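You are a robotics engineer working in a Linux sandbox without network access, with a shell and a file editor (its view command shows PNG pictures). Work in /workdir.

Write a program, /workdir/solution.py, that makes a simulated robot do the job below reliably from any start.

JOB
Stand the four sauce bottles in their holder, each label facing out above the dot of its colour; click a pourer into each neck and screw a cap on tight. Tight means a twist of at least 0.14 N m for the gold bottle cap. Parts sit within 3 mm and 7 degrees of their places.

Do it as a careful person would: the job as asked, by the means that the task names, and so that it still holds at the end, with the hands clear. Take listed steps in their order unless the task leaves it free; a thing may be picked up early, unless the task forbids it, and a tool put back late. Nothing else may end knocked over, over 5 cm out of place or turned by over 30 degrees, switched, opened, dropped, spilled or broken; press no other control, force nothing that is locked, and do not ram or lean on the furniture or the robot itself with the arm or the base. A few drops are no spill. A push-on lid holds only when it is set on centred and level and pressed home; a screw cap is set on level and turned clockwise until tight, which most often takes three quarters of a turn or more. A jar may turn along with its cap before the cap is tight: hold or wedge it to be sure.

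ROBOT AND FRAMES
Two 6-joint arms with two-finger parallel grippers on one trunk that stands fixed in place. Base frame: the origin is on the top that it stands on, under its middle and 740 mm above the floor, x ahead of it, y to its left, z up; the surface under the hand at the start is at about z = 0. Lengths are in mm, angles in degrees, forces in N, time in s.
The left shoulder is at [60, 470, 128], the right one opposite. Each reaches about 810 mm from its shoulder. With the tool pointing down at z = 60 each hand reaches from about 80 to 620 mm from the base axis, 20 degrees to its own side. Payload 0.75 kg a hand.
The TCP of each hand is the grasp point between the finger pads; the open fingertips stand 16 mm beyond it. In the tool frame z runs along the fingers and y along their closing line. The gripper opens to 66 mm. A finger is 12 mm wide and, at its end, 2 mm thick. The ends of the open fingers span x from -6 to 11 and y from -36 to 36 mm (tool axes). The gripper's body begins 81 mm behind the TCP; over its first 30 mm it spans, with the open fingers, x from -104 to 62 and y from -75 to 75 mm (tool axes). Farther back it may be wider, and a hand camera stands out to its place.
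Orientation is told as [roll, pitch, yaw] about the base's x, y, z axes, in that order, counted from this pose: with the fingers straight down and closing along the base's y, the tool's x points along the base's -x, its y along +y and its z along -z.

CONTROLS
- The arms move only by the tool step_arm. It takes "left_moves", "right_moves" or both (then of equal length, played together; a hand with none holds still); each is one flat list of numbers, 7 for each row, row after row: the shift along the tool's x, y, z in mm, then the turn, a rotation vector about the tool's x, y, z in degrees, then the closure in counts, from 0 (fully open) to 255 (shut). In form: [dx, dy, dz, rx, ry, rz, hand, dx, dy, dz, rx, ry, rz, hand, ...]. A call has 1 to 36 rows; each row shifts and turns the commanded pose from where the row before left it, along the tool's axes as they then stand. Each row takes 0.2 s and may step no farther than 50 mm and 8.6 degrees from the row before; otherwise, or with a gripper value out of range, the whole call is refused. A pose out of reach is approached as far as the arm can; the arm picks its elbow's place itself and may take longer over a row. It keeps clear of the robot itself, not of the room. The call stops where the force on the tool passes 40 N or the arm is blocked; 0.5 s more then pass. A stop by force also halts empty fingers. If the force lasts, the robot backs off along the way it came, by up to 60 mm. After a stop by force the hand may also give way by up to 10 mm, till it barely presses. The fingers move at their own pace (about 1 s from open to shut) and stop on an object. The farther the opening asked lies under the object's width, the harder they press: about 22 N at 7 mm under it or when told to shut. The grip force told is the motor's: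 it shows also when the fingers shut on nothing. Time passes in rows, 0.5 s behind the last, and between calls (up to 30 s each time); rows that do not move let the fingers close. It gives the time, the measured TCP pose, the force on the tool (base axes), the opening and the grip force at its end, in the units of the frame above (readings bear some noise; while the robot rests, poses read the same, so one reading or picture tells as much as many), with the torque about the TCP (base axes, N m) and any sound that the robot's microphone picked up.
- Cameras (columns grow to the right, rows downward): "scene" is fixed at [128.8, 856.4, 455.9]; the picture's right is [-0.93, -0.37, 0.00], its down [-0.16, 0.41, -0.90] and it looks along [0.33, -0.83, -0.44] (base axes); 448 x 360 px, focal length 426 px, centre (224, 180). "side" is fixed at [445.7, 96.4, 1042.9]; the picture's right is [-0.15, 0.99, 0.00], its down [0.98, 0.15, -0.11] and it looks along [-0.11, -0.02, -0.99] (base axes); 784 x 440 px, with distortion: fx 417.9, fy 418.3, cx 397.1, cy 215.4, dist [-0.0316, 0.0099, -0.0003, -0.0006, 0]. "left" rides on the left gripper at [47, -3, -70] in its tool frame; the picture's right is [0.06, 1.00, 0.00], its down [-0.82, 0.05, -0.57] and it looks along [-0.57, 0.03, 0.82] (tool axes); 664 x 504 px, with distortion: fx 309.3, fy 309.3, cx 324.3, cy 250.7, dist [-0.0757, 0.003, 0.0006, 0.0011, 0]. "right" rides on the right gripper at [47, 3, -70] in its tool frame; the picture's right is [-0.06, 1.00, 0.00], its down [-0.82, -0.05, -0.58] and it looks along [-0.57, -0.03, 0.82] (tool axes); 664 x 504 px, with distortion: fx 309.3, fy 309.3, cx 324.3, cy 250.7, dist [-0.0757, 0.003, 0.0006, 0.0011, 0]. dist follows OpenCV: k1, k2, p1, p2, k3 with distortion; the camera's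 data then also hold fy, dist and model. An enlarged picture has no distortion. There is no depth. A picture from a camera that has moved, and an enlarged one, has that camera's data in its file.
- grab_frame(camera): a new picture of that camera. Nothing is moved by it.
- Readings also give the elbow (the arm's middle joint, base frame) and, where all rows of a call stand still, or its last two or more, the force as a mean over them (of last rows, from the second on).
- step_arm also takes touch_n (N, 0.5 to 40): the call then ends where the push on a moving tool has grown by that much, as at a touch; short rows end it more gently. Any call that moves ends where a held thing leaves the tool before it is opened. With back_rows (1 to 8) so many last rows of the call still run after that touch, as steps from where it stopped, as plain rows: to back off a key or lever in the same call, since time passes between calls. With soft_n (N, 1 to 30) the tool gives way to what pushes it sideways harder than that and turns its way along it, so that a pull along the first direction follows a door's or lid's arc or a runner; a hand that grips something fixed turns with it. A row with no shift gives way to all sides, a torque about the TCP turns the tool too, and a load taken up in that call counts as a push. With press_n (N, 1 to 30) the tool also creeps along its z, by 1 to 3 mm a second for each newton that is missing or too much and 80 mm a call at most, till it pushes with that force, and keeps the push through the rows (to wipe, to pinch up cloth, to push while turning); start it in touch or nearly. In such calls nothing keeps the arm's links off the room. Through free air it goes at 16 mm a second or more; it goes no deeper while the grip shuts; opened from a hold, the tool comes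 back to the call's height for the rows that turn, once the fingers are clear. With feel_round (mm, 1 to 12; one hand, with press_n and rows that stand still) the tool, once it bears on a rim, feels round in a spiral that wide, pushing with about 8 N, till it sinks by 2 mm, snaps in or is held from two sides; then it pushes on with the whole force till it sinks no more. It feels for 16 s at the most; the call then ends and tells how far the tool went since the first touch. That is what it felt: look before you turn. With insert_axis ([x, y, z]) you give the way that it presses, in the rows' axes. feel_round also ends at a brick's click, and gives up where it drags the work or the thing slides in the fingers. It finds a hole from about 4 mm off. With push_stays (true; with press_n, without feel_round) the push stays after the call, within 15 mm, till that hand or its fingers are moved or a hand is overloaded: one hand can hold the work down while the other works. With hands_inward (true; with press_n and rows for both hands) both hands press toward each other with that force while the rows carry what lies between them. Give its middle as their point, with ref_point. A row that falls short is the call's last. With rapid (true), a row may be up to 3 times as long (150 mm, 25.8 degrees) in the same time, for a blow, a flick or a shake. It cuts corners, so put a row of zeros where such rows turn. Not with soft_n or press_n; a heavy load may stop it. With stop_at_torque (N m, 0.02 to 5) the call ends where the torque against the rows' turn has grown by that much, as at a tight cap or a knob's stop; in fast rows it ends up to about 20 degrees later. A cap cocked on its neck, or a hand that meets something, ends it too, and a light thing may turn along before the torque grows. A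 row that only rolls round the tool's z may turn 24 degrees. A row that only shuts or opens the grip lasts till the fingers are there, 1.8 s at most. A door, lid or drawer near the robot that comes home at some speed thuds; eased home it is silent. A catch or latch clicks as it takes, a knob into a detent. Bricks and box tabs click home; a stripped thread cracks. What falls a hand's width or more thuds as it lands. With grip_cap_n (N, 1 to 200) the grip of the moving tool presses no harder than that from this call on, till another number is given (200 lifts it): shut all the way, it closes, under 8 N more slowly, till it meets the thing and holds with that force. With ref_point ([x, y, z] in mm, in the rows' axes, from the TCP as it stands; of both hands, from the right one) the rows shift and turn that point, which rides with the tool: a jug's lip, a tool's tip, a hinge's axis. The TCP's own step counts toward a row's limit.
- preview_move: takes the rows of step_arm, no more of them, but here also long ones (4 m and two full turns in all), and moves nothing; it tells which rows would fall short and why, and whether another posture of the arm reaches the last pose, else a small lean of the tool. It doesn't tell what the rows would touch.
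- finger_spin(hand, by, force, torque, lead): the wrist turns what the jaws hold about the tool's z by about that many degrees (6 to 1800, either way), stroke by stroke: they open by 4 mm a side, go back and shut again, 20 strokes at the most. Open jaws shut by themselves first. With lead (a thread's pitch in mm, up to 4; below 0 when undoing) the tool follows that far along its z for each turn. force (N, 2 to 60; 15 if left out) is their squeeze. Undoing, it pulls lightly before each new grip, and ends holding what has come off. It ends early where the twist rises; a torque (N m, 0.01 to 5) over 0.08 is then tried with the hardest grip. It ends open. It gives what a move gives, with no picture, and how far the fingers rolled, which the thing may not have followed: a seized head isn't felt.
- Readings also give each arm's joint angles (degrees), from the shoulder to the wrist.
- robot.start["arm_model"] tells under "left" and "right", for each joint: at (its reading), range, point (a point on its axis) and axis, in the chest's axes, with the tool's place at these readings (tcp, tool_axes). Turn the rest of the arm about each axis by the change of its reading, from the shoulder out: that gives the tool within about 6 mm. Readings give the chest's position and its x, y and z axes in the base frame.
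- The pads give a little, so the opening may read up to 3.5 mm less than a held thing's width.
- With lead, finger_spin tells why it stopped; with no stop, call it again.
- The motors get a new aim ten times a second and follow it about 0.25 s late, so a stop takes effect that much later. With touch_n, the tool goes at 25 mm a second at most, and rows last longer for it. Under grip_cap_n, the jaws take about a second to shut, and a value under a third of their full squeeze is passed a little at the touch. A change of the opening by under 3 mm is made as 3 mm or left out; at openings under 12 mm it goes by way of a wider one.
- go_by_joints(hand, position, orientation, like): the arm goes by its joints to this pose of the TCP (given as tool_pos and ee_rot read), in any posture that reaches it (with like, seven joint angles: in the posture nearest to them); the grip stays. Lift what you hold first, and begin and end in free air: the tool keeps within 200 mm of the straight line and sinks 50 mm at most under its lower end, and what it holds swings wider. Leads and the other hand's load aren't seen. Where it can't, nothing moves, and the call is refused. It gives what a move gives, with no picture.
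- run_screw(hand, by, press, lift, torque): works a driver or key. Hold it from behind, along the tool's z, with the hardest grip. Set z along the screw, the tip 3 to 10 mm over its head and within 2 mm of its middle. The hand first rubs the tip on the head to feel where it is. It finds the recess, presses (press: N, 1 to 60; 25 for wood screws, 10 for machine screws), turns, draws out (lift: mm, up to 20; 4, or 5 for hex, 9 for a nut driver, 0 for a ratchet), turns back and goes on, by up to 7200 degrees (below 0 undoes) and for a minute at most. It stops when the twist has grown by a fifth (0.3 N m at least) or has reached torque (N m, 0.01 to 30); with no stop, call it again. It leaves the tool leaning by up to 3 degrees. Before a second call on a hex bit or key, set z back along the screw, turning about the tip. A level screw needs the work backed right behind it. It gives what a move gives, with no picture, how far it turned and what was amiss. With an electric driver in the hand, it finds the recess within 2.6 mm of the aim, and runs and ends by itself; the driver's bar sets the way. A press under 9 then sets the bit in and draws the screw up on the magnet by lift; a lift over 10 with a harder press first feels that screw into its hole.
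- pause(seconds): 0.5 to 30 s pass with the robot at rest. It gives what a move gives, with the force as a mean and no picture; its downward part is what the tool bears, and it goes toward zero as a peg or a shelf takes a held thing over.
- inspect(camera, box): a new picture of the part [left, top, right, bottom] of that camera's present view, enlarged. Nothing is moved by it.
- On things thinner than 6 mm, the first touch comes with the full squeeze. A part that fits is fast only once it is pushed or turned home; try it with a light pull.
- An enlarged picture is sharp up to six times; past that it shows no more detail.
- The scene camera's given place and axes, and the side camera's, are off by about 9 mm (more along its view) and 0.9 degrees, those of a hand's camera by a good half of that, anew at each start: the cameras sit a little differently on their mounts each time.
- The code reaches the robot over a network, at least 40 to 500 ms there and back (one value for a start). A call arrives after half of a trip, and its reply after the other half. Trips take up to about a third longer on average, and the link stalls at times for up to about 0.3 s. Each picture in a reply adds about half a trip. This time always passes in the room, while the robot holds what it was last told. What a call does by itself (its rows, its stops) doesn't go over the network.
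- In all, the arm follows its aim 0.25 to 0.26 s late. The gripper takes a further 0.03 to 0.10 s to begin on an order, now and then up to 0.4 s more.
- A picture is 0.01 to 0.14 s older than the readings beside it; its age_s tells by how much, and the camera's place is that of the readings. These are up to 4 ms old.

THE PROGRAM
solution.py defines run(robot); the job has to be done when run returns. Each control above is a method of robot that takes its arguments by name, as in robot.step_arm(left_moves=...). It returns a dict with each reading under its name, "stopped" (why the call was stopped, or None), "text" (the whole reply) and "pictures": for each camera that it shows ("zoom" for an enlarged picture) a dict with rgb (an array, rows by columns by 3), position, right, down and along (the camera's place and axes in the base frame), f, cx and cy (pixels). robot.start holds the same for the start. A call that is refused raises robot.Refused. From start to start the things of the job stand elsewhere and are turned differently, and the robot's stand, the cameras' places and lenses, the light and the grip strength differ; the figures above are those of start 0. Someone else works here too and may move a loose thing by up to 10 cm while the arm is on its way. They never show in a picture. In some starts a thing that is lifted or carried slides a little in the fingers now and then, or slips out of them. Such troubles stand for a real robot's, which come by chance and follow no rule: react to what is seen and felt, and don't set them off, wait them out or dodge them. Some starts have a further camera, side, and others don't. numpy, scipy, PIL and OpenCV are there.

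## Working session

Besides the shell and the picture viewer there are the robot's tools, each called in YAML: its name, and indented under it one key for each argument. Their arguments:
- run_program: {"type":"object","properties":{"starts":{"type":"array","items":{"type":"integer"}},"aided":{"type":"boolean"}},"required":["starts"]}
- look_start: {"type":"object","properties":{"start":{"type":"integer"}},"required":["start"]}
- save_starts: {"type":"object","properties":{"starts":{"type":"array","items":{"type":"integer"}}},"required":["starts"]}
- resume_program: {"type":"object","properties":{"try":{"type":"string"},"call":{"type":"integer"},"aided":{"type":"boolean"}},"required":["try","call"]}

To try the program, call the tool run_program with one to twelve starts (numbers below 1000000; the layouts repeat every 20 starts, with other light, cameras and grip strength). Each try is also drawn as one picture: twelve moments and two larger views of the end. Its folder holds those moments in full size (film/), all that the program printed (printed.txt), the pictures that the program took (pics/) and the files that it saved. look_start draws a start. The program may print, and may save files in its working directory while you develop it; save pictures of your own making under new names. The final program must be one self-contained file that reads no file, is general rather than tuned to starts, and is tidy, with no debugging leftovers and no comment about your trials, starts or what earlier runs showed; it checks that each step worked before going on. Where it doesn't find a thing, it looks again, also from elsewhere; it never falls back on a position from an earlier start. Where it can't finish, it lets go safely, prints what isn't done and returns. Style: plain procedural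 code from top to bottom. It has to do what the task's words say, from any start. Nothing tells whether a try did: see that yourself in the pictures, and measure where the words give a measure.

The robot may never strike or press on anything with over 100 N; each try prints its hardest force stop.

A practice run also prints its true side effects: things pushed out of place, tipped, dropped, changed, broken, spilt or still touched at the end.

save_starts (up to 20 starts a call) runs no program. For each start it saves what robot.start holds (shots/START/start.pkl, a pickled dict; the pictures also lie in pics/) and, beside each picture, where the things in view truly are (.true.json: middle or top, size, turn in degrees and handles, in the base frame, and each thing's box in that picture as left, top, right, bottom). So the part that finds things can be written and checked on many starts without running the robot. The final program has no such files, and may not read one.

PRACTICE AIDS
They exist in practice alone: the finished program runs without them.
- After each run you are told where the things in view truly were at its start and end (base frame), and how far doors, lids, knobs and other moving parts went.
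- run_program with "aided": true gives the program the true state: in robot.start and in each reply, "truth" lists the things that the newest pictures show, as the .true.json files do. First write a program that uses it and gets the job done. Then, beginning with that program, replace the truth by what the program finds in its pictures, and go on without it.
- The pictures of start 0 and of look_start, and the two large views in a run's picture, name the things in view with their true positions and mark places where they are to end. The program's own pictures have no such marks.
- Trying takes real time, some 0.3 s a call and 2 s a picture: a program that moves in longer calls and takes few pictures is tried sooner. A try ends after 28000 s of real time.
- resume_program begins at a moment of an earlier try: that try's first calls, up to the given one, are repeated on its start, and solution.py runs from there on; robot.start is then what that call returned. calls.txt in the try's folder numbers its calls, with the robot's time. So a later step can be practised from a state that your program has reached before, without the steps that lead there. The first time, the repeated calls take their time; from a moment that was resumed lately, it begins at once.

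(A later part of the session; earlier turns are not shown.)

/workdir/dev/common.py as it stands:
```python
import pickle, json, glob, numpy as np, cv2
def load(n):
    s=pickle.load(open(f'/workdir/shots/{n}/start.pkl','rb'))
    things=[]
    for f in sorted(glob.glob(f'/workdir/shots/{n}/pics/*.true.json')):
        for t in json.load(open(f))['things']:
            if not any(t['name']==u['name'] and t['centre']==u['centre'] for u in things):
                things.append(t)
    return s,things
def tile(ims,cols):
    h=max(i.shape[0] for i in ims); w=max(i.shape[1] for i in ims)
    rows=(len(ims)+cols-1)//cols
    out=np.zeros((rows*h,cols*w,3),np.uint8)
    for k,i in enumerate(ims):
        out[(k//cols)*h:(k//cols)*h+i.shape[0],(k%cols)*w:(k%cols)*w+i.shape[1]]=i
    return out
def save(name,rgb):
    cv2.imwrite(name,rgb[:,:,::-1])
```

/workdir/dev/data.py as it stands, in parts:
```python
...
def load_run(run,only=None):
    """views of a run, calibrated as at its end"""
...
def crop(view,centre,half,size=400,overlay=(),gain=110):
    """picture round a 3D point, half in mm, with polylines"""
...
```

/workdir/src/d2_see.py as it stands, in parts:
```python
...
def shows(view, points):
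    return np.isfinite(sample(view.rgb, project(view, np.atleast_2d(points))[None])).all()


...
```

```bash
cd /workdir && cat src/f_job.py; cat dev/spy.py dev/watch.py; ls dev
```

```text
# ---------------------------------------------------------------- keeping track

def on_holder(job, thing):
    return thing.kind in SEATS and gap_to(job.holder, np.r_[thing.p[:2], 0][None])[0] < 0


def loose_parts(job, kind):
    fitted = [slot.parts[kind] for slot in job.slots if kind in slot.parts]
    return [thing for thing in job.things if thing.kind == kind and not any(thing is other for other in fitted)]


def shift_holder(job, p, yaw):
    """Give the holder a new pose; what stands in it goes along."""
    holder, carried = job.holder, [arm.load for arm in job.arms]
    for thing in job.things:
        if on_holder(job, thing) and not any(thing is other for other in carried):
            thing.p, thing.yaw = p + about_z(yaw - holder.yaw) @ (thing.p - holder.p), thing.yaw + yaw - holder.yaw
    holder.p, holder.yaw = p, yaw


def locate(job, view, thing, reach, rise=0.):
    """Correct a thing's pose from a view."""
    if thing is job.holder:
        fit = fit_outline(view, holder_outline, thing.p * [1, 1, 0], about_z(thing.yaw),
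                          [reach, reach, 2, .005, .005, .05], (12, 8, 5, 3, 2, 2))
        if fit and fit.count > 35:
            unseen = fit.R[:, 0] * (np.sum(abs(fit.points[:, 1]) < POCKET_HALF - 1) < 8)
            return shift_holder(job, fit.p - unseen * (unseen @ (fit.p - thing.p)),
                                thing.yaw + wrap(bearing(fit.R[:, 0]) - thing.yaw))
    else:
        fit = seek_part(view, thing.kind, thing.p, reach, rise)
        if fit:
            thing.p = fit.p
            if thing.kind == 'bottle' and not on_holder(job, thing):
                turned = wrap(bottle_yaw([view], fit.p) - thing.yaw, np.pi / 2)
                thing.yaw += turned
                if abs(turned) > 12 * DEG and label_is_known(thing):
                    thing.faces, thing.tint = np.zeros(4), None
                    raise Trouble('a bottle has been turned')
            return None
    raise Lost(f'a {thing.kind} is not where it was')


def locate_neighbours(job, view, thing):
    for other in job.things:
        if other.kind in SEATS and other is not thing and not on_holder(job, other) and apart(other.p, thing.p) < 140:
            fit = seek_part(view, other.kind, other.p, 10)
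            if fit and fit.score > .7:
                other.p = fit.p


def take_stock(job, views):
    """List the loose parts anew from pictures of the whole table; looks again from elsewhere if some are missing."""
    kept = [thing for thing in job.things if thing.kind not in SEATS or on_holder(job, thing)]
    wanted = {kind: len(POCKETS) - sum(thing.kind == kind for thing in kept) for kind in SEATS}
    found = spot_parts(views, kept)
    if any(sum(part.kind == kind for part in found) < count for kind, count in wanted.items()):
        more = [hide_fingers(view) for view in scan(job, .4)]
        found += spot_parts(more, kept + found)
    for part in (part for kind, count in wanted.items() for part in [part for part in found if part.kind == kind][:count]):
        for old in job.things:
            turned = wrap(part.yaw - old.yaw, np.pi / 2)
            if old.kind == part.kind == 'bottle' and apart(old.p, part.p) < 8 and abs(turned) < 8 * DEG:
                part.yaw, part.faces, part.tint = old.yaw, old.faces, old.tint
        kept.append(part)
    job.things = kept


def look_over(job):
    """Find the holder and the loose parts again."""
    views = [hide_fingers(view) for view in scan(job)]
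    fits = spot_holder(views, .04, 60)
    if fits:
        turned = np.median([wrap(bearing(fit.R[:, 0]) - job.holder.yaw, np.pi) for fit in fits])
        shift_holder(job, np.median([fit.p for fit in fits], 0) * [1, 1, 0], job.holder.yaw + turned)
    take_stock(job, views)


# ---------------------------------------------------------------- taking and leaving

PAD = np.array([3., 0., 11.])


def holds(arm, kind):
    return abs(arm.width - HOLDS[kind].width) < 4.5


def load_pose(arm):
    p, R = tool_pose(arm)
    return p + R @ arm.grip.p, bearing((R @ arm.grip.R)[:, 0])


def measure_load(arm):
    """Take a picture and correct the pose of the held part in the hand; gives the view."""
    kind, grip, (p, R), view = arm.load.kind, arm.grip, tool_pose(arm), snap(arm)

    def outline(eye):
        return [(grip.p - PAD + points @ grip.R.T, tangents @ grip.R.T, look)
                for points, tangents, look in OUTLINES[kind](grip.R.T @ (eye + PAD - grip.p))]

    if not holds(arm, kind):
        raise Lost(f'a {kind} has slipped out of the fingers')
    fit = seek_outline(view, outline, p + R @ PAD, R, (6, 1, 10), [3, .7, 3, 0, .01, 0])
    if fit and fit.score > LEAST_MATCH[kind] * .8:
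        arm.grip = Record(p=R.T @ (fit.p + fit.R @ (grip.p - PAD) - p), R=R.T @ fit.R @ grip.R)
    return view


def close_in(job, arm, thing, grip, yaw):
    """From just above a thing, put the fingers round it and shut them."""
    at, R = hand_pose(grip, thing.p, yaw)
    move_to(arm, at, R)
    trim(arm, PAD, at + R @ PAD, 1.2, 1.5 if thing.kind == 'pourer' else 3)
    set_opening(arm, 0)
    if not holds(arm, thing.kind):
        raise Lost(f'the fingers missed a {thing.kind}')
    arm.grip = grip


def pick_up(job, way):
    arm, thing, hold = way.arm, way.thing, HOLDS[way.thing.kind]

    def yaw():
        return thing.yaw if thing.kind in ('bottle', 'holder') else way.yaw

    make_way(job, arm)
    arm.opening = 66.
    travel(job, arm, way_down(arm, way.grip, thing.p, yaw(), hold.far))
    view = hide_fingers(snap(arm))
    locate(job, view, thing, 18)
    locate_neighbours(job, view, thing)
    if rate_grip(job, arm, thing.kind, way.grip, thing.p, yaw(), [thing]) == np.inf:
        raise Trouble(f'there is no room for the hand at a {thing.kind}')
    at, R = hand_pose(way.grip, thing.p, yaw())
    arm.opening = hold.opening
    move_to(arm, at - R[:, 2] * hold.near, R, FAST / 2)
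    locate(job, hide_fingers(snap(arm), arm.width), thing, 6, 2.5)
    close_in(job, arm, thing, way.grip, yaw())
    arm.load = thing


def carry_to(job, arm, p, yaw, height):
    """Bring the held thing to this height above a place."""
    path = way_down(arm, arm.grip, p + UP * height, yaw) or way_down(arm, arm.grip, p, yaw, height)
    if path is None:
        raise Trouble(f'a place is out of the {arm.name} arm\'s reach')
    travel(job, arm, path)


def lower_to(arm, p, yaw, free=True):
    move_to(arm, *hand_pose(arm.grip, p, yaw), free=free)


def let_go(arm, opening):
    """Open the fingers and draw back a little, so that the hand does not sink as its push is released."""
    if arm.load is not None:
        arm.load.p, arm.load.yaw = load_pose(arm)
    arm.load, arm.opening, unknown = None, opening, arm.command is None
    step(arm, [[0, 0, back, 0, 0, 0] for back in (-6 * unknown, 0, 0, 0, 0, -16, -16)])
    arm.command = None


def set_down(job, arm, spot, yaw):
    thing = arm.load
    carry_to(job, arm, spot, yaw, 35)
    measure_load(arm)
    lower_to(arm, spot - 2 * UP, yaw, free=False)
    let_go(arm, HOLDS[thing.kind].opening)
    thing.p[2] = 0
    rise(job, arm)
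    if not label_is_known(thing):
        thing.tint = None


def relay(job, things, takers):
    """Set the first of these things that can be fetched down where one of its takers can grip it from straight above."""
    for thing, arms in zip(things, takers):
        plan = plan_relay(job, thing, arms)
        if plan:
            pick_up(job, plan[0])
            return set_down(job, plan[0].arm, *plan[1:])
    raise Lost(f'no way was found to fetch a {things[0].kind}')


def bring_holder_in_reach(job):
    """Move the holder, if need be, to where a hand can turn over each slot."""
    stations = plan_holder(job)
    if not stations:
        return
    goal, job.things = stations[-1], job.things + stations
    try:
        for thing in in_the_way(job, stations):
            relay(job, [thing], [job.arms])
    finally:
        job.things = job.things[:-len(stations)]
    way = plan_holder_grip(job, goal)
    if way is None:
        raise Trouble('no way was found to move the holder')
    pick_up(job, way)
    arm = way.arm
    for station in [job.holder] + stations:
        move_to(arm, *hand_pose(arm.grip, station.p + 6 * UP, station.yaw), free=False)
    lower_to(arm, goal.p - UP, goal.yaw, free=False)
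    let_go(arm, HOLDS['holder'].opening)
    rise(job, arm)
    locate(job, hide_fingers(snap(arm), arm.width), job.holder, 10)
    if min(slack(arms_for(job, slot)[0], slot_place(job, slot, 'cap')) for slot in job.slots) < 3:
        raise Trouble('the holder is still out of reach')


# ---------------------------------------------------------------- the three steps

def sight_pocket(job, arm, slot):
    """Carry a bottle to beside its pocket, where it does not hide the holder, and see where the pocket is."""
    seat, yaw = slot_place(job, slot, 'bottle'), job.holder.yaw

    def room(p):
        path = way_down(arm, arm.grip, p, yaw, 140)
        return min(slack(arm, p), room_along(job, arm, path, arm.width)) if path else -np.inf

    across = hand_pose(arm.grip, seat, yaw)[1][:, 1]
    carry_to(job, arm, max(seat + 75 * across, seat - 75 * across, key=room), yaw, 140)
    locate(job, measure_load(arm), job.holder, 10)
    return slot_place(job, slot, 'bottle')


def sink_bottle(job, arm, seat):
    """Lower a bottle into its pocket, feeling round for it if it stays on the rim; tells whether it went in."""
    def is_in():
        measure_load(arm)
        return load_pose(arm)[0][2] < seat[2] + 6

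    carry_to(job, arm, seat, job.holder.yaw, 80)
    lower_to(arm, seat + 36 * UP, job.holder.yaw)
    measure_load(arm)
    trim(arm, arm.grip.p, seat + 34 * UP, 1, 5)
    lower_to(arm, seat - 2 * UP, job.holder.yaw, free=False)
    return is_in() or step(arm, np.zeros((10, 6)), press_n=14, feel_round=4) and is_in()


def stand_bottle(job, way, slot):
    arm, bottle = way.arm, way.thing
    pick_up(job, way)
    if not any(sink_bottle(job, arm, sight_pocket(job, arm, slot)) for _ in range(3)):
        raise Lost('a bottle does not go into its pocket')
    seat = slot_place(job, slot, 'bottle')
    let_go(arm, 54)
    rise(job, arm)
    bottle.p = seat
    locate(job, hide_fingers(snap(arm), arm.width), bottle, 6)
    bottle.faces = np.array([.25, 0, 0, 0])
    read_label(job, bottle)
    if abs(wrap(bottle.yaw - job.holder.yaw)) > 40 * DEG:
        raise Trouble('a label does not face out')
    bottle.p, bottle.yaw = seat, job.holder.yaw
    slot.parts['bottle'] = bottle


def unwound_yaw(arm, p):
    """The hand's yaw over a place at which the wrist has its longest clockwise turn ahead."""
    return inverse(arm, np.r_[p[:2], 150], downward(0))[5] - arm.joint_errors[5] + 160 * DEG


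def hold_over(job, arm, base, height):
    """Centre the held part this high above its seat on another part; gives the seat and the yaw."""
    yaw = unwound_yaw(arm, base.p)
    rise_to_seat = UP * (SEATS[arm.load.kind] - SEATS[base.kind])
    carry_to(job, arm, base.p + rise_to_seat - 24 * heading(yaw), yaw, 50)
    locate(job, measure_load(arm), base, 14, 2)
    seat = base.p + rise_to_seat
    lower_to(arm, seat + 42 * UP, yaw)
    lower_to(arm, seat + height * UP, yaw)
    measure_load(arm)
    trim(arm, arm.grip.p, seat + height * UP, .7, 2.5)
    return seat, yaw


def click_pourer(job, way, slot):
    arm, pourer = way.arm, way.thing
    pick_up(job, way)
    seat, _ = hold_over(job, arm, slot.parts['bottle'], 14)
    for force in (20, 28):
        clicked = 'snap' in str(step(arm, np.zeros((10, 6)), press_n=force, feel_round=3).get('heard'))
        if clicked:
            break
    let_go(arm, 40)
    find_command(arm)
    locate(job, hide_fingers(snap(arm), arm.width), pourer, 8, 8)
    if not clicked and pourer.p[2] > seat[2] + 1.5:
        raise Trouble('a pourer has not clicked home')
    slot.parts['pourer'] = pourer


def roll(arm, angle, rate, lead=0., **options):
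    """Turn the hand about its own axis, rate at most in a row, going lead along it for each turn."""
    count = int(np.clip(np.ceil(abs(angle) / rate), 1, 36))
    reply = step(arm, [[0, 0, lead * angle / count / (2 * np.pi), 0, 0, angle / count / DEG]] * count, **options)
    arm.command = None
    return reply


def twist(arm):
    """One clockwise stroke with a cap in the fingers; tells whether the cap then stands a firm twist."""
    reply = roll(arm, 152 * DEG - arm.q[5], 9 * DEG, 3, stop_at_torque=.25)
    torques = [reply[arm.name + '_ft_torque'][2]]
    if reply['stopped'] or torques[0] > .17:
        while len(torques) < 4 and max(torques) < .3:
            torques.append(step(arm, [[0, 0, 0, 0, 0, 2]] * 2 + [[0] * 6] * 2)[arm.name + '_ft_torque'][2])
        roll(arm, -3 * DEG, 3 * DEG)
    return max(torques) > .21


def regrip_cap(job, arm, cap, wrist):
    """Let go of a cap, turn the wrist to this reading above it and see where the cap is."""
    cap.p = load_pose(arm)[0]
    let_go(arm, 48)
    roll(arm, wrist - arm.q[5], 23 * DEG)
    find_command(arm)
    locate(job, hide_fingers(snap(arm), arm.width), cap, 5, 9)


def grip_cap(job, arm, cap):
    close_in(job, arm, cap, make_grip('cap'), bearing(tool_pose(arm)[1][:, 0]))


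def set_cap_on(job, way, slot):
    arm = way.arm
    pick_up(job, way)
    seat, yaw = hold_over(job, arm, slot.parts['pourer'], 20)
    lower_to(arm, seat + 7 * UP, yaw, free=False)
    slot.parts['cap'], arm.load = way.thing, None
    screw_tight(job, arm, slot)


def resume_cap(job, slot):
    """Take hold again of a cap that sits on its neck, and screw it on."""
    cap = slot.parts['cap']
    arm = max(job.arms, key=lambda arm: slack(arm, cap.p))
    make_way(job, arm)
    arm.opening = 48
    travel(job, arm, way_down(arm, make_grip('cap'), cap.p, unwound_yaw(arm, cap.p), 40))
    locate(job, hide_fingers(snap(arm), arm.width), cap, 10, 9)
    grip_cap(job, arm, cap)
    screw_tight(job, arm, slot)


def screw_tight(job, arm, slot):
    cap, home = slot.parts['cap'], slot.parts['pourer'].p[2] + SEATS['cap'] - SEATS['pourer']
    for _ in range(9):
        tight = twist(arm)
        regrip_cap(job, arm, cap, -160 * DEG)
        if tight and cap.p[2] < home + 4:
            return
        if tight:
            roll(arm, 150 * DEG - arm.q[5], 23 * DEG)
            find_command(arm)
            grip_cap(job, arm, cap)
            roll(arm, -160 * DEG - arm.q[5], 12 * DEG, 3)
            regrip_cap(job, arm, cap, -160 * DEG)
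        grip_cap(job, arm, cap)
    raise Trouble('a cap does not come tight')


# ---------------------------------------------------------------- the job

STEPS = {'bottle': stand_bottle, 'pourer': click_pourer, 'cap': set_cap_on}
PATIENCE = 8


def pair_up(job, kind, slots):
    """Which loose part may go to which of these slots."""
    parts = loose_parts(job, kind)
    if kind != 'bottle':
        return list(product(parts, slots))
    for bottle in parts:
        if bottle.tint is None:
            read_label(job, bottle)
    parts = [bottle for bottle in parts if bottle.tint is not None]
    return min((list(zip(parts, order)) for order in permutations(slots, len(parts))), default=[],
               key=lambda pairs: sum(np.linalg.norm(bottle.tint - SAUCE_TINTS[slot.colour]) for bottle, slot in pairs))


def advance(job, kind, slots):
    """Fit a part of this kind at one of these slots, or bring one nearer."""
    for slot in slots:
        if kind in slot.parts:
            resume_cap(job, slot)
            return slot.done.append(kind)
    pairs = pair_up(job, kind, slots)
    if not pairs:
        raise Lost(f'no {kind} was found')
    options = [(plan_direct(job, part, slot), slot) for part, slot in pairs if kind != 'bottle' or label_is_known(part)]
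    options = [(way, slot) for way, slot in options if way]
    if not options:
        pairs.sort(key=lambda pair: min(apart(pair[0].p, arm.shoulder) for arm in arms_for(job, pair[1])))
        return relay(job, [part for part, _ in pairs], [arms_for(job, slot) for _, slot in pairs])
    way, slot = min(options, key=lambda option: option[0].cost + apart(option[0].thing.p, option[0].arm.shoulder) / 80)
    STEPS[kind](job, way, slot)
    return slot.done.append(kind)


def free_hands(job):
    """Set down what a hand still holds, and lift both hands clear."""
    for arm in job.arms:
        if arm.load is not None and arm.load is not job.holder and holds(arm, arm.load.kind):
            found = plan_spot(job, arm, arm.load, arm.grip, *free_spots(job, arm.load, [arm]))
            if found:
                set_down(job, arm, *found)
        if arm.opening == 0:
            let_go(arm, min(arm.width + 16, 66))
        rise(job, arm)


def persist(job, action, *arguments):
    """Do an action; after a trouble get ready to try again. Tells whether it went well."""
    try:
        if job.unsettled:
            free_hands(job)
        if job.lost:
            look_over(job)
        job.unsettled = job.lost = False
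        action(job, *arguments)
        return True
    except (Trouble, job.refused) as trouble:
        job.troubles.append(str(trouble))
        for arm in job.arms:
            arm.failed.append(arm.q)
        dropped = any(arm.load is not None and not holds(arm, arm.load.kind) for arm in job.arms)
        job.unsettled, job.lost = True, job.lost or dropped or isinstance(trouble, Lost)
        return False


def get_bearings(job):
    views = [hide_fingers(view) for view in survey(job)]
    job.things += spot_leaflet(views[:12])
    take_stock(job, views[:12])
    read_dots(job, views)


def park_both(job):
    for arm in job.arms:
        arm.opening = 66.
        park(job, arm)


def run(robot):
    arms = [make_arm(robot, 'left', 1), make_arm(robot, 'right', -1)]
    body = [make_thing('post', (0, 0, 0))] + [make_thing('shoulder', arm.shoulder * [1, 1, 0]) for arm in arms]
    job = Record(arms=arms, things=body, slots=[], troubles=[], unsettled=False, lost=False, refused=robot.Refused)
    for action in (get_bearings, bring_holder_in_reach):
        any(persist(job, action) for _ in range(3))
    for level, kind in enumerate(STEPS):
        limit = len(job.troubles) + PATIENCE
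        while len(job.troubles) < limit and any(len(slot.done) == level for slot in job.slots):
            persist(job, advance, kind, [slot for slot in job.slots if len(slot.done) == level])
    job.lost = False
    any(persist(job, park_both) for _ in range(3))
    undone = [f'the {kind} at the {COLOURS[slot.colour]} dot' for slot in job.slots for kind in STEPS if kind not in slot.done]
    if undone or not job.slots:
        print('Not done:', ', '.join(undone) or 'everything', '- last trouble:', job.troubles[-1])
    else:
        print('Done: four bottles stand in the holder, with pourers clicked in and caps tight.')

import pickle, time, traceback, base64
T0 = time.time()
np.set_printoptions(precision=2, suppress=True, linewidth=200)
class Spy:
    def __init__(s, robot, first=0):
        s.r = robot; s.start = robot.start; s.Refused = robot.Refused; s.n = first; s.calls = []; s.truth = robot.start.get('truth'); s.job = None
    def __getattr__(s, name):
        def f(**kw):
            t0 = time.time(); r = getattr(s.r, name)(**kw); s.n += 1; r['wall'] = time.time() - t0
            if r.get('pictures'): s.truth = r.get('truth')
            st = {a.name: (None if a.command is None else a.command.copy(), a.extra_lag.copy()) for a in s.job.arms} if s.job else None
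            s.calls.append((s.n, name, kw, {k: v for k, v in r.items() if k not in ('pictures', 'scene', 'side', 'left', 'right')}, st))
            return r
        return f
SPY = []
def note(*a):
    def fmt(x):
        if isinstance(x, (float, np.floating)): return '%.2f' % x
        if isinstance(x, (list, tuple)): return '[' + ' '.join(fmt(y) for y in x) + ']'
        return str(x)
    open('say.txt', 'a').write('%d ' % (SPY[0].n if SPY else 0) + ' '.join(fmt(x) for x in a) + '\n')
def brief(reply):
    keep = [l for l in reply['text'].split('\n') if not any(l.startswith(k) for k in ('left_', 'right_', 'chest', 'clock', 'truth', 'left joints', 'right joints'))]
    return ' | '.join(keep)[:600]
def state_of(job):
    robots = [a.robot for a in job.arms]; views = job.views
    for a in job.arms: a.robot = None
    job.views = []
    s = pickle.dumps(job)
    for a, r in zip(job.arms, robots): a.robot = r
    job.views = views
    return s
def checkpoint(job, tag):
    SPY[0].pause(seconds=.5)
    open('ck_%d.pkl' % SPY[0].n, 'wb').write(state_of(job)); note('CHECKPOINT', tag)
def dump(job):
    pickle.dump(SPY[0].calls, open('calls.pkl', 'wb')); open('ck_end.pkl', 'wb').write(state_of(job))
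    note('real', time.time() - T0, 'cpu', time.process_time())
def begin(robot):
    first = globals().get('RESUME_AT', 0)
    spy = Spy(robot, first); SPY.append(spy)
    if first:
        job = pickle.loads(base64.b64decode(RESUME_STATE))
        for a in job.arms: a.robot = spy; take_readings(a, spy.start)
    else:
        job = Record(arms=[make_arm(spy, 'left', 1), make_arm(spy, 'right', -1)], views=[], things=[make_thing('post', (0, 0, 0))])
    spy.job = job
    return job

# ---- logging only: compares the program's own estimates with the truth
KINDS = {'holder': 'holder', 'sauce bottle': 'bottle', 'pourer': 'pourer', 'cap': 'cap', 'leaflet': 'leaflet'}
W = Record(job=None, shift=np.zeros(3))
def truth_near(kind, p):
    c = [t for t in SPY[0].truth or [] if any(t['name'].endswith(k) and v == kind for k, v in KINDS.items())]
    if not c: return None
    def foot(t): return np.r_[t['centre'][:2], t['foot_top_z'][0]] + W.shift
    t = min(c, key=lambda t: np.linalg.norm(foot(t) - p))
    return Record(p=foot(t), yaw=t['yaw'] * DEG, tilt=t['tilt'], name=t['name'])
def versus(kind, p, yaw=None):
    t = truth_near(kind, p)
    if t is None: return ''
    return 'err %s tilt %s' % ((p - t.p).round(1), t.tilt) + ('' if yaw is None or kind in ('cap', 'pourer') else ' dyaw %.0f' % (wrap(yaw - t.yaw) / DEG))
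def watch(name, before=None, after=None):
    f = globals()[name]
    def g(*a, **k):
        if before: before(*a, **k)
        r = f(*a, **k)
        if after: after(r, *a, **k)
        return r
    globals()[name] = g
    for key, value in STEPS.items():
        if value is f: STEPS[key] = g
def after_survey(r, job):
    h = [t for c in SPY[0].calls for t in c[3].get('truth') or [] if t['name'].endswith('holder')]
    if h: W.shift = job.shift = job.holder.p - np.r_[h[0]['centre'][:2], 0]
    note('survey', job.holder.p, job.holder.yaw / DEG, 'shift', W.shift)
watch('survey', after=after_survey)
watch('take_stock', after=lambda r, job, views: note('stock', ' '.join('%s(%.0f,%.0f)' % (t.kind[0], *t.p[:2]) for t in job.things)))
watch('read_dots', after=lambda r, job, views: note('dots', job.holder.yaw / DEG, [s.colour for s in job.slots]))
watch('read_label', after=lambda r, job, b: note('label', b.p, b.faces, b.tint, versus('bottle', b.p, b.yaw)))
watch('pick_up', before=lambda job, w: note('PICK', w.thing.kind, w.arm.name, w.thing.p, 'lean %.0f cost %.0f' % (np.arcsin(np.hypot(*w.grip.R[2, :2])) / DEG, w.cost)))
watch('set_down', before=lambda job, arm, spot, yaw: note('SET DOWN', spot))
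watch('seek_outline', after=lambda r, *a: setattr(W, 'score', r and round(float(r.score), 2)))
watch('fit_outline', after=lambda r, *a: setattr(W, 'count', r and (int(r.count), round(float(r.share), 2))))
watch('locate', after=lambda r, job, view, t, reach, rise=0: note('  locate', t.kind, t.p, W.count if t.kind == 'holder' else W.score, versus(t.kind, t.p, t.yaw)))
watch('measure_load', after=lambda r, arm: note('  in hand', arm.grip.p, 'lean %.1f' % (np.arcsin(np.hypot(*(tool_pose(arm)[1] @ arm.grip.R)[2, :2])) / DEG), W.score, 'w', arm.width, 'at', load_pose(arm)[0], versus(arm.load.kind, *load_pose(arm))))
watch('trim', before=lambda *a: setattr(W, 'n', SPY[0].n), after=lambda r, *a: note('  trim', r, SPY[0].n - W.n))
watch('close_in', after=lambda r, job, arm, *a: note('  closed', arm.width, SPY[0].calls[-1][3][arm.name + '_grasp_force']))
watch('let_go', before=lambda arm, o: note('  let go at', load_pose(arm)[0] if hasattr(arm, 'grip') else '', SPY[0].calls[-1][3].get(arm.name + '_force')))
def after_step(r, arm, rows, **k):
    if r['stopped'] or r.get('heard') or k or (len(rows) == 4 and rows[0][5] == 2):
        note('  step', k, 'roll %.0f' % (arm.q[5] / DEG), 'foot', load_pose(arm)[0] if hasattr(arm, 'grip') else '', 'tq %.2f' % r[arm.name + '_ft_torque'][2], 'w', arm.width, brief(r)[:330])
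watch('step', after=after_step)
def after_persist(ok, job, action, *a):
    if not ok: note('TROUBLE', job.troubles[-1], getattr(W, 'score', None), getattr(W, 'count', None))
    clock = [c[3]['clock'] for c in SPY[0].calls if 'clock' in c[3]]
    note('== done', [len(s.done) for s in job.slots], 'clock', clock[-1] if clock else 0)
    checkpoint(job, '')
def before_persist(job, *a):
    if W.job is None and 'RESUME_AT' in globals():
        vars(job).update(vars(pickle.loads(base64.b64decode(RESUME_STATE)))); job.refused = SPY[0].Refused; W.shift = getattr(job, 'shift', W.shift)
        for arm in job.arms: arm.robot = SPY[0]; take_readings(arm, SPY[0].start)
        globals()['get_bearings'] = lambda job: None
    W.job = SPY[0].job = job
watch('persist', before=before_persist, after=after_persist)
if 'RESUME_FLAG' in globals(): get_bearings = lambda job: None
def state_of(job):
    c = Record(**{k: v for k, v in vars(job).items() if k != 'refused'}); robots = [a.robot for a in job.arms]
    for a in job.arms: a.robot = None
    s = pickle.dumps(c)
    for a, r in zip(job.arms, robots): a.robot = r
    return s
def checkpoint(job, tag):
    last = [c for c in SPY[0].calls if 'left_tool_pos' in c[3]]
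    if last: open('ck_%d.pkl' % last[-1][0], 'wb').write(state_of(job))
PATIENCE = 3
plain_run = run
def run(robot):
    spy = Spy(robot, globals().get('RESUME_AT', 0)); SPY.append(spy)
    try:
        plain_run(spy)
    except Exception:
        note(traceback.format_exc()); print(traceback.format_exc())
    print('troubles:', W.job.troubles)
    dump(W.job)
aid.py
build.py
cal_m9.pkl
common.py
data.py
e10.py
e11.py
e2.py
e3.py
e4.py
e5.py
e6.py
e7.py
e8.py
e9.py
ed.py
f1.py
f2.py
f3.py
fing.pkl
kin.py
m1.py
m10.py
m11.py
m2.py
m3.py
m4.py
m5.py
m6.py
m7.py
m8.py
m9.py
mock.py
ops0.py
plot.py
poses_004_start3.pkl
poses_005_start11.pkl
poses_005_start16.pkl
poses_005_start4.pkl
spy.py
stats.py
t1.py
t2.py
t3.py
vis0.py
watch.py
```

```bash
cd /workdir && ls runs | tr '\n' ' '; echo; cat dev/data.py; cat dev/stats.py; grep -n "TROUBLE" runs/018_*/say.txt | cut -c1-200
```

```text
002_start0 003_start5 004_start11 004_start16 004_start3 004_start4 005_start11 005_start16 005_start4 006_start15 007_start13 008_start13 009_start13 010_start13 011_start13 012_start13 013_start0 013_start1 014_start12 014_start15 014_start16 014_start17 014_start2 014_start5 014_start7 014_start9 015_start13 015_start3 015_start5 016_start0 016_start1 016_start13 016_start16 016_start17 016_start2 016_start3 016_start4 016_start5 016_start6 016_start7 016_start8 017_start4 018_start10 018_start11 018_start12 018_start14 018_start15 018_start18 018_start19 018_start24 018_start26 018_start36 018_start37 018_start9 
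import sys,glob,json,pickle,os,re
sys.path.insert(0,'/workdir/dev')
for f in sorted(glob.glob('/workdir/src/*.py')): exec(compile(open(f).read(),f,'exec'))
from common import tile,save
np.set_printoptions(precision=2,suppress=True,linewidth=220)
def note(*a): pass
KINDS = {'holder': 'holder', 'sauce bottle': 'bottle', 'pourer': 'pourer', 'cap': 'cap', 'leaflet': 'leaflet'}
def true_things(truth, shift=0):
    out = []
    for t in truth or []:
        kind = [v for k, v in KINDS.items() if t['name'].endswith(k)]
        if not kind: continue
        th = make_thing(kind[0], np.r_[t['centre'][:2], t['foot_top_z'][0]] + shift, t['yaw'] * DEG); th.name = t['name']; th.tilt = t['tilt']; th.raw=t
        if th.kind == 'leaflet': th.yaw += np.pi / 2; th.p -= heading(th.yaw) * 96
        out.append(th)
    return out
def read_picture(f):
    j=json.load(open(f[:-4]+'.json')); j['rgb']=cv2.imread(f)[:,:,::-1].copy()
    for k in ('position','right','down','along'): j[k]=np.array(j[k],float)
    return j
def load_run(run,only=None):
    """views of a run, calibrated as at its end"""
    d=f'/workdir/runs/{run}/'; job=pickle.load(open(d+'ck_end.pkl','rb')); C=pickle.load(open(d+'calls.pkl','rb'))
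    fs=[f for f in sorted(glob.glob(d+'pics/*.png'),key=lambda f:int(os.path.basename(f).split('_')[0])) if not os.path.basename(f).startswith('000')]
    P=[c for c in C if c[1] in ('grab_frame','inspect')]; fs=fs[len(fs)-len(P):]
    arms={a.name:a for a in job.arms}; views=[]; k=0
    for c in C:
        if 'left_tool_pos' in c[3]:
            for a in job.arms: take_readings(a,c[3])
        if c[1] in ('grab_frame','inspect'):
            f=fs[k]; k+=1
            if c[2]['camera'] not in arms or (only is not None and c[0] not in only): continue
            v=make_view(arms[c[2]['camera']],read_picture(f)); v.n=c[0]; v.file=f; v.zoom=c[1]=='inspect'; v.width=v.arm.width; v.kw=c[2]
            v.truth=true_things(c[3].get('truth'),getattr(job,'shift',0)); views.append(v)
    return job,views
def crop(view,centre,half,size=400,overlay=(),gain=110):
    """picture round a 3D point, half in mm, with polylines"""
    c=project(view,centre); s=size/2/(half*view.f[0]/np.linalg.norm(centre-view.p))
    M=np.array([[s,0,size/2-s*c[0]],[0,s,size/2-s*c[1]]]); raw=cv2.imread(view.file)[:,:,::-1] if hasattr(view,'file') else np.clip(view.rgb*gain,0,255).astype('u1')
    im=cv2.warpAffine(np.ascontiguousarray(raw),M,(size,size),flags=cv2.INTER_CUBIC)
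    for pts,col in overlay:
        px=project(view,pts) if pts.shape[-1]==3 else pts
        for u in px*s+M[:,2]:
            if np.isfinite(u).all() and abs(u).max()<5000: cv2.circle(im,(int(u[0]*16),int(u[1]*16)),20,col,-1,cv2.LINE_AA,4)
    return im
def ring(p,r,h,n=40,R=np.eye(3)):
    a=np.arange(n)*2*np.pi/n; return p+np.column_stack([r*np.cos(a),r*np.sin(a),h+0*a])@R.T

def cached(run):
    f=f'/tmp/cache_{run}.pkl'
    return load_run(run)
RUNS=lambda pat:[os.path.basename(d) for d in sorted(glob.glob('/workdir/runs/'+pat))]
import sys,glob,re,numpy as np,collections
np.set_printoptions(precision=1,suppress=True,linewidth=200)
num=r'(-?[\d.]+)'
def vec(s): return np.array([float(x) for x in s.split()])
D=collections.defaultdict(list)
for f in sorted(glob.glob('/workdir/runs/%s/say.txt'%sys.argv[1])):
    run=f.split('/')[-2]; kind=None; L=open(f).read().split('\n'); strokes=0
    for l in L:
        n=l.split(' ')[0]
        m=re.search(r'PICK (\w+)',l)
        if m: kind=m[1]; k=0; D['picks'].append((1,run,n))
        m=re.search(r'locate (\w+) \[(.*?)\] '+num+r' err \[(.*?)\]',l)
        if m:
            where='seated' if vec(m[2])[2]>6 else 'loose'; D['score %s %s'%(m[1],where)].append((float(m[3]),run,n))
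            e=vec(m[4]); D['zerr %s %s'%(m[1],where)].append((e[2],run,n))
        m=re.search(r'locate holder \[(.*?)\] \[(\d+)',l)
        if m: D['holder count'].append((float(m[2]),run,n))
        m=re.search(r'in hand \[(.*?)\] lean '+num+' (\S+) w '+num+r' at \[(.*?)\] err \[(.*?)\] tilt (\S+)',l)
        if m:
            D['hand score '+kind].append((float(m[3]) if m[3]!='None' else 0,run,n)); g=vec(m[1]); e=vec(m[6])
            if k==0: D['hand z '+kind].append((g[2],run,n)); D['hand x '+kind].append((g[0],run,n))
            k+=1; D['hand zerr '+kind].append((e[2],run,n)); D['tilt '+kind].append((float(m[7]),run,n))
        m=re.search(r'since the first touch: \[(.*?)\]',l)
        if m: v=vec(m[1].replace(',','')); D['feel '+kind].append((np.hypot(*v[:2]),run,n)); D['snap'].append(('snap' in l,run,n))
        m=re.search(r'step \{\} roll .* tq '+num,l)
        if m: D['confirm tq'].append((float(m[1]),run,n))
        m=re.search(r'closed '+num+' '+num,l)
        if m: D['width '+kind].append((float(m[1]),run,n)); D['grasp'].append((float(m[2]),run,n))
        m=re.search(r'trim \[(.*?)\] (\d+)',l)
        if m: v=vec(m[1]); D['trim xy'].append((np.hypot(*v[:2]),run,n)); D['trim z'].append((v[2],run,n))
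for k in sorted(D):
    v=sorted(D[k]); a=np.array([x[0] for x in v],float); t=lambda x:'%.2f@%s:%s'%(x[0],x[1].split('start')[1],x[2])
    print('%-22s n=%d med %.2f | %s | %s'%(k,len(a),np.median(a),' '.join(map(t,v[:3])),' '.join(map(t,v[-3:]))))
runs/018_start10/say.txt:118:238 TROUBLE a pourer is not where it was None None
runs/018_start11/say.txt:173:326 TROUBLE a pourer is not where it was 0.39 [24 0.43]
runs/018_start11/say.txt:177:355 TROUBLE a pourer is not where it was 0.39 [18 0.32]
runs/018_start11/say.txt:181:383 TROUBLE a pourer is not where it was 0.48 [21 0.38]
runs/018_start11/say.txt:186:413 TROUBLE a cap is not where it was None None
runs/018_start12/say.txt:143:285 TROUBLE a pourer is not where it was None None
runs/018_start14/say.txt:18:84 TROUBLE a bottle has been turned 0.89 [73 0.86]
runs/018_start14/say.txt:230:416 TROUBLE a pourer is not where it was 0.49 [34 0.61]
runs/018_start14/say.txt:267:501 TROUBLE a cap is not where it was None None
runs/018_start15/say.txt:44:124 TROUBLE a bottle is not where it was None None
runs/018_start15/say.txt:48:152 TROUBLE a bottle is not where it was 0.23 [13 0.15]
runs/018_start15/say.txt:53:182 TROUBLE a bottle is not where it was 0.18 [11 0.13]
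runs/018_start18/say.txt:223:427 TROUBLE a cap is not where it was None None
runs/018_start24/say.txt:108:254 TROUBLE a pourer is not where it was None None
runs/018_start24/say.txt:156:354 TROUBLE a pourer is not where it was 0.32 [11 0.20]
runs/018_start24/say.txt:160:383 TROUBLE a pourer is not where it was 0.35 [11 0.20]
runs/018_start26/say.txt:93:206 TROUBLE a pourer is not where it was None None
runs/018_start36/say.txt:52:142 TROUBLE the left arm was stopped: stopped in row 9 (left hand): the held thing left the tool; the commanded pose is now the measured one 0.96 [69 0.84]
runs/018_start36/say.txt:56:200 TROUBLE a bottle is not where it was None None
runs/018_start36/say.txt:59:230 TROUBLE a bottle is not where it was None None
runs/018_start36/say.txt:64:286 TROUBLE a pourer is not where it was None None
runs/018_start9/say.txt:37:107 TROUBLE the left arm was stopped: stopped in row 7 (left hand): the held thing left the tool; the commanded pose is now the measured one 0.86 [60 0.71]
runs/018_start9/say.txt:47:142 TROUBLE the left arm was stopped: stopped in row 8 (left hand): the held thing left the tool; the commanded pose is now the measured one 0.88 [59 0.69]
```

```bash
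cd /workdir && sed -n 1,60p runs/018_start36/say.txt | cut -c1-260; ls runs/018_start36 | head -30; ls runs/018_start36/film
```

```text
45 survey [227.57 -18.85   0.  ] 176.23 shift [ 5.57 -1.85  0.  ]
45 stock p(0,0) s(60,470) s(60,-470) h(228,-19) l(447,-13) b(172,-304) b(265,95) b(104,257) b(445,-404) p(138,124) p(381,252) p(307,247) p(235,168) c(358,-384) c(322,-297) c(217,-209) c(132,-172)
45 dots 356.23 [0 1 2 3]
45 == done [0 0 0 0] clock 95.30
45 PICK holder right [227.57 -18.85   0.  ] lean 0 cost 7
48   locate holder [227.48 -17.97   0.02] [241 0.89] err [-0.1  0.9  0. ] tilt 0 dyaw 0
50   locate holder [227.59 -17.78   0.32] [132 0.49] err [0.  1.1 0.3] tilt 0 dyaw 0
56   trim [-0.63  0.44  0.31] 5
57   closed 28.90 32.80
64   let go at [287.87  -4.39   0.54] [3.70 8.10 14.70]
68   locate holder [287.25  -3.61   0.  ] [215 0.79] err [-1.3  1.2  0. ] tilt 0 dyaw -1
68 == done [0 0 0 0] clock 170.10
70 label [ 171.51 -302.94   -0.  ] [ 0.45 -0.6   0.    0.  ] [ 0.39 -1.47] err [-2.1  1.9 -0. ] tilt 0 dyaw -2
76 label [263.41  94.18  -0.  ] [ 0.6  -0.55 -0.6  -0.6 ] [1.34 0.21] err [-1.2 -1.  -0. ] tilt 0 dyaw 1
79 label [103.97 256.22   0.  ] [ 0.6 -0.6  0.   0. ] [-0.19  0.68] err [1.4 1.1 0. ] tilt 0 dyaw 0
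82 label [ 444.41 -403.41    0.  ] [ 0.6  0.   0.  -0.6] [ 0.47 -0.04] err [-2.2 -0.6  0. ] tilt 0 dyaw 0
82 PICK bottle right [ 171.51 -302.94   -0.  ] lean 0 cost 3
84   locate bottle [ 171.48 -303.72   -0.  ] 0.82 err [-2.1  1.1 -0. ] tilt 0 dyaw -1
86   locate bottle [ 171.59 -303.79    0.44] 0.86 err [-2.   1.1  0.4] tilt 0 dyaw -1
87   trim [-0.98 -0.31 -0.14] 0
88   closed 42.60 32.80
91   in hand [ 1.62 -0.06 66.64] lean 1.2 0.68 w 42.60 at [277.13 -89.63 158.91] err [-0.4  0.2  0.9] tilt 1 dyaw -1
91   locate holder [288.44  -4.32  -1.03] [95 0.35] err [-0.1  0.5 -1. ] tilt 0 dyaw -1
94   in hand [ 1.38 -0.06 66.67] lean 0.1 0.64 w 42.60 at [319.01 -26.72  42.73] err [-0.6  0.1  0.7] tilt 1 dyaw -1
97   trim [0.16 0.51 4.95] 3
99   in hand [ 0.98 -0.04 66.58] lean 0.4 0.57 w 42.60 at [319.98 -25.02  11.21] err [ 0.4 -0.2  1.2] tilt 1 dyaw -0
99   let go at [319.98 -25.02  11.21] None
103   locate bottle [318.13 -24.42   8.97] 0.97 err [-0.4  0.4 -1. ] tilt 0 dyaw -0
105 label [319.15 -23.56   8.97] [ 0.65  0.    0.   -0.6 ] [ 0.38 -1.48] err [ 0.6  1.3 -1. ] tilt 0 dyaw -1
105 == done [0 0 1 0] clock 268.30
105 PICK bottle left [263.41  94.18  -0.  ] lean 0 cost 5
108   locate bottle [265.27  95.12   0.  ] 0.96 err [ 0.7 -0.   0. ] tilt 0 dyaw 0
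110   locate bottle [264.68  94.74   0.21] 0.98 err [ 0.1 -0.4  0.2] tilt 0 dyaw 0
111   trim [-0.14  0.82 -0.15] 0
112   closed 42.60 33.00
115   in hand [ 2.04  0.01 65.59] lean 0.6 0.46 w 42.60 at [301.63  79.51 149.09] err [2.1 0.4 0.1] tilt 1 dyaw 1
115   locate holder [287.98  -5.74  -1.95] [81 0.30] err [-0.6 -0.9 -2. ] tilt 0 dyaw -1
119   in hand [ 2.02 -0.03 65.51] lean 0.3 0.69 w 42.60 at [258.69  15.06  41.4 ] err [ 1.1 -0.1  0.4] tilt 1 dyaw 1
120   trim [ 0.56 -0.41  2.75] 1
122   in hand [ 2.04  0.02 65.48] lean 0.2 0.72 w 42.60 at [258.54  15.25  10.51] err [1.  0.1 0.5] tilt 1 dyaw 1
122   let go at [258.54  15.25  10.51] None
126   locate bottle [258.25  16.12   8.05] 0.94 err [ 0.7 -0.  -2. ] tilt 0 dyaw 1
129 label [257.93  19.58   8.05] [ 0.85 -0.58  0.    0.  ] [1.54 0.26] err [ 0.4  3.4 -2. ] tilt 0 dyaw 0
129 == done [0 1 1 0] clock 321.60
129 PICK bottle left [103.97 256.22   0.  ] lean 7 cost 4
132   locate bottle [103.71 256.21  -0.  ] 0.89 err [ 1.1  1.1 -0. ] tilt 0 dyaw -0
134   locate bottle [103.79 256.35  -0.3 ] 0.96 err [ 1.2  1.2 -0.3] tilt 0 dyaw -0
140   trim [-0.56  1.62  0.89] 5
141   closed 42.60 32.70
141 SET DOWN [240. -70.   0.]
142   step {} roll -94 foot [104.93 256.72 144.46] tq 0.04 w 0.00 stopped in row 9 (left hand): the held thing left the tool; the commanded pose is now the measured one
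142 TROUBLE the left arm was stopped: stopped in row 9 (left hand): the held thing left the tool; the commanded pose is now the measured one 0.96 [69 0.84]
142 == done [0 1 1 0] clock 350.80
142   let go at [104.93 256.72 144.46] [-1.50 0.70 -1.30]
195 stock p(0,0) s(60,470) s(60,-470) h(288,-5) l(447,-13) b(319,-25) b(257,16) b(444,-404) b(314,599) p(307,247) p(138,125) p(234,169) p(381,252) c(357,-385) c(320,-297) c(217,-209) c(131,-172)
200 TROUBLE a bottle is not where it was None None
200 == done [0 1 1 0] clock 490.90
225 stock p(0,0) s(60,470) s(60,-470) h(288,-4) l(447,-13) b(319,-25) b(257,16) b(444,-404) b(773,234) p(305,249) p(138,125) p(380,253) p(235,168) c(357,-385) c(321,-297) c(217,-209) c(132,-172)
230 TROUBLE a bottle is not where it was None None
230 == done [0 1 1 0] clock 557.00
calls.pkl
calls.txt
ck_104.pkl
ck_128.pkl
ck_142.pkl
ck_199.pkl
ck_229.pkl
ck_285.pkl
ck_331.pkl
ck_348.pkl
ck_373.pkl
ck_420.pkl
ck_44.pkl
ck_467.pkl
ck_470.pkl
ck_67.pkl
ck_end.pkl
film
film.png
pics
printed.txt
say.txt
solution.py
00_0s.png
01_39s.png
02_70s.png
03_135s.png
04_200s.png
05_251s.png
06_351s.png
07_434s.png
08_653s.png
09_909s.png
10_1012s.png
11_1168s.png
```

```bash
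cd /workdir && cat > /tmp/v1.py <<'E'
exec(open('/workdir/dev/data.py').read())
job,V=load_run('018_start36',only=range(143,172))
print([(v.n,v.arm.name,v.p.round()) for v in V])
for v in V:
    for t in v.truth:
        if t.kind=='bottle' and t.tilt>20: print(v.n,t.raw); break
ims=[crop(v,np.array([196,243,21.]),110,400) for v in V if shows(v,np.array([196,243,21.]))]
save(tile(ims[:8],4),'a') if 1 else 0
E
python3 /tmp/v1.py; cat dev/common.py | tail -20
```

```text
[(146, 'left', array([131., 330., 398.])), (148, 'left', array([132.,  82., 398.])), (150, 'left', array([292., 143., 392.])), (152, 'left', array([407., 198., 350.])), (154, 'left', array([431., 402., 375.])), (156, 'left', array([304., 392., 398.])), (159, 'right', array([ 129., -333.,  400.])), (161, 'right', array([129., -81., 396.])), (163, 'right', array([ 293., -144.,  388.])), (165, 'right', array([ 409., -198.,  343.])), (167, 'right', array([ 431., -405.,  372.])), (169, 'right', array([ 341., -381.,  398.]))]
146 {'name': 'blueberry sauce bottle', 'centre': [191.0, 245.0, 22.0], 'size': [43.0, 43.0, 104.0], 'yaw': 107.0, 'tilt': 90, 'foot_top_z': [0.0, 43.0]}
148 {'name': 'blueberry sauce bottle', 'centre': [191.0, 245.0, 22.0], 'size': [43.0, 43.0, 104.0], 'yaw': 107.0, 'tilt': 90, 'foot_top_z': [0.0, 43.0]}
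150 {'name': 'blueberry sauce bottle', 'centre': [191.0, 245.0, 22.0], 'size': [43.0, 43.0, 104.0], 'yaw': 107.0, 'tilt': 90, 'foot_top_z': [0.0, 43.0]}
152 {'name': 'blueberry sauce bottle', 'centre': [191.0, 245.0, 22.0], 'size': [43.0, 43.0, 104.0], 'yaw': 107.0, 'tilt': 90, 'foot_top_z': [0.0, 43.0]}
154 {'name': 'blueberry sauce bottle', 'centre': [191.0, 245.0, 22.0], 'size': [43.0, 43.0, 104.0], 'yaw': 107.0, 'tilt': 90, 'foot_top_z': [0.0, 43.0]}
156 {'name': 'blueberry sauce bottle', 'centre': [191.0, 245.0, 22.0], 'size': [43.0, 43.0, 104.0], 'yaw': 107.0, 'tilt': 90, 'foot_top_z': [0.0, 43.0]}
159 {'name': 'blueberry sauce bottle', 'centre': [191.0, 245.0, 22.0], 'size': [43.0, 43.0, 104.0], 'yaw': 107.0, 'tilt': 90, 'foot_top_z': [0.0, 43.0]}
161 {'name': 'blueberry sauce bottle', 'centre': [191.0, 245.0, 22.0], 'size': [43.0, 43.0, 104.0], 'yaw': 107.0, 'tilt': 90, 'foot_top_z': [0.0, 43.0]}
163 {'name': 'blueberry sauce bottle', 'centre': [191.0, 245.0, 22.0], 'size': [43.0, 43.0, 104.0], 'yaw': 107.0, 'tilt': 90, 'foot_top_z': [0.0, 43.0]}
165 {'name': 'blueberry sauce bottle', 'centre': [191.0, 245.0, 22.0], 'size': [43.0, 43.0, 104.0], 'yaw': 107.0, 'tilt': 90, 'foot_top_z': [0.0, 43.0]}
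167 {'name': 'blueberry sauce bottle', 'centre': [191.0, 245.0, 22.0], 'size': [43.0, 43.0, 104.0], 'yaw': 107.0, 'tilt': 90, 'foot_top_z': [0.0, 43.0]}
169 {'name': 'blueberry sauce bottle', 'centre': [191.0, 245.0, 22.0], 'size': [43.0, 43.0, 104.0], 'yaw': 107.0, 'tilt': 90, 'foot_top_z': [0.0, 43.0]}
import pickle, json, glob, numpy as np, cv2
def load(n):
    s=pickle.load(open(f'/workdir/shots/{n}/start.pkl','rb'))
    things=[]
    for f in sorted(glob.glob(f'/workdir/shots/{n}/pics/*.true.json')):
        for t in json.load(open(f))['things']:
            if not any(t['name']==u['name'] and t['centre']==u['centre'] for u in things):
                things.append(t)
    return s,things
def tile(ims,cols):
    h=max(i.shape[0] for i in ims); w=max(i.shape[1] for i in ims)
    rows=(len(ims)+cols-1)//cols
    out=np.zeros((rows*h,cols*w,3),np.uint8)
    for k,i in enumerate(ims):
        out[(k//cols)*h:(k//cols)*h+i.shape[0],(k%cols)*w:(k%cols)*w+i.shape[1]]=i
    return out
def save(name,rgb):
    cv2.imwrite(name,rgb[:,:,::-1])Traceback (most recent call last):
  File "/tmp/v1.py", line 8, in <module>
    save(tile(ims[:8],4),'a') if 1 else 0
    ~~~~^^^^^^^^^^^^^^^^^^^^^
  File "/workdir/dev/common.py", line 18, in save
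    cv2.imwrite(name,rgb[:,:,::-1])
                     ~~~^^^^^^^^^^
TypeError: string indices must be integers, not 'tuple'
```

```bash
cd /workdir && cat > /tmp/v1.py <<'E'
exec(open('/workdir/dev/data.py').read())
job,V=load_run('018_start36',only=range(143,172))
ims=[crop(v,np.array([196,243,21.]),100,360) for v in V if shows(v,np.array([196,243,21.]))]
save('/workdir/view/a.png',tile(ims[:8],4))
E
python3 /tmp/v1.py
```

```text
(no output)
```

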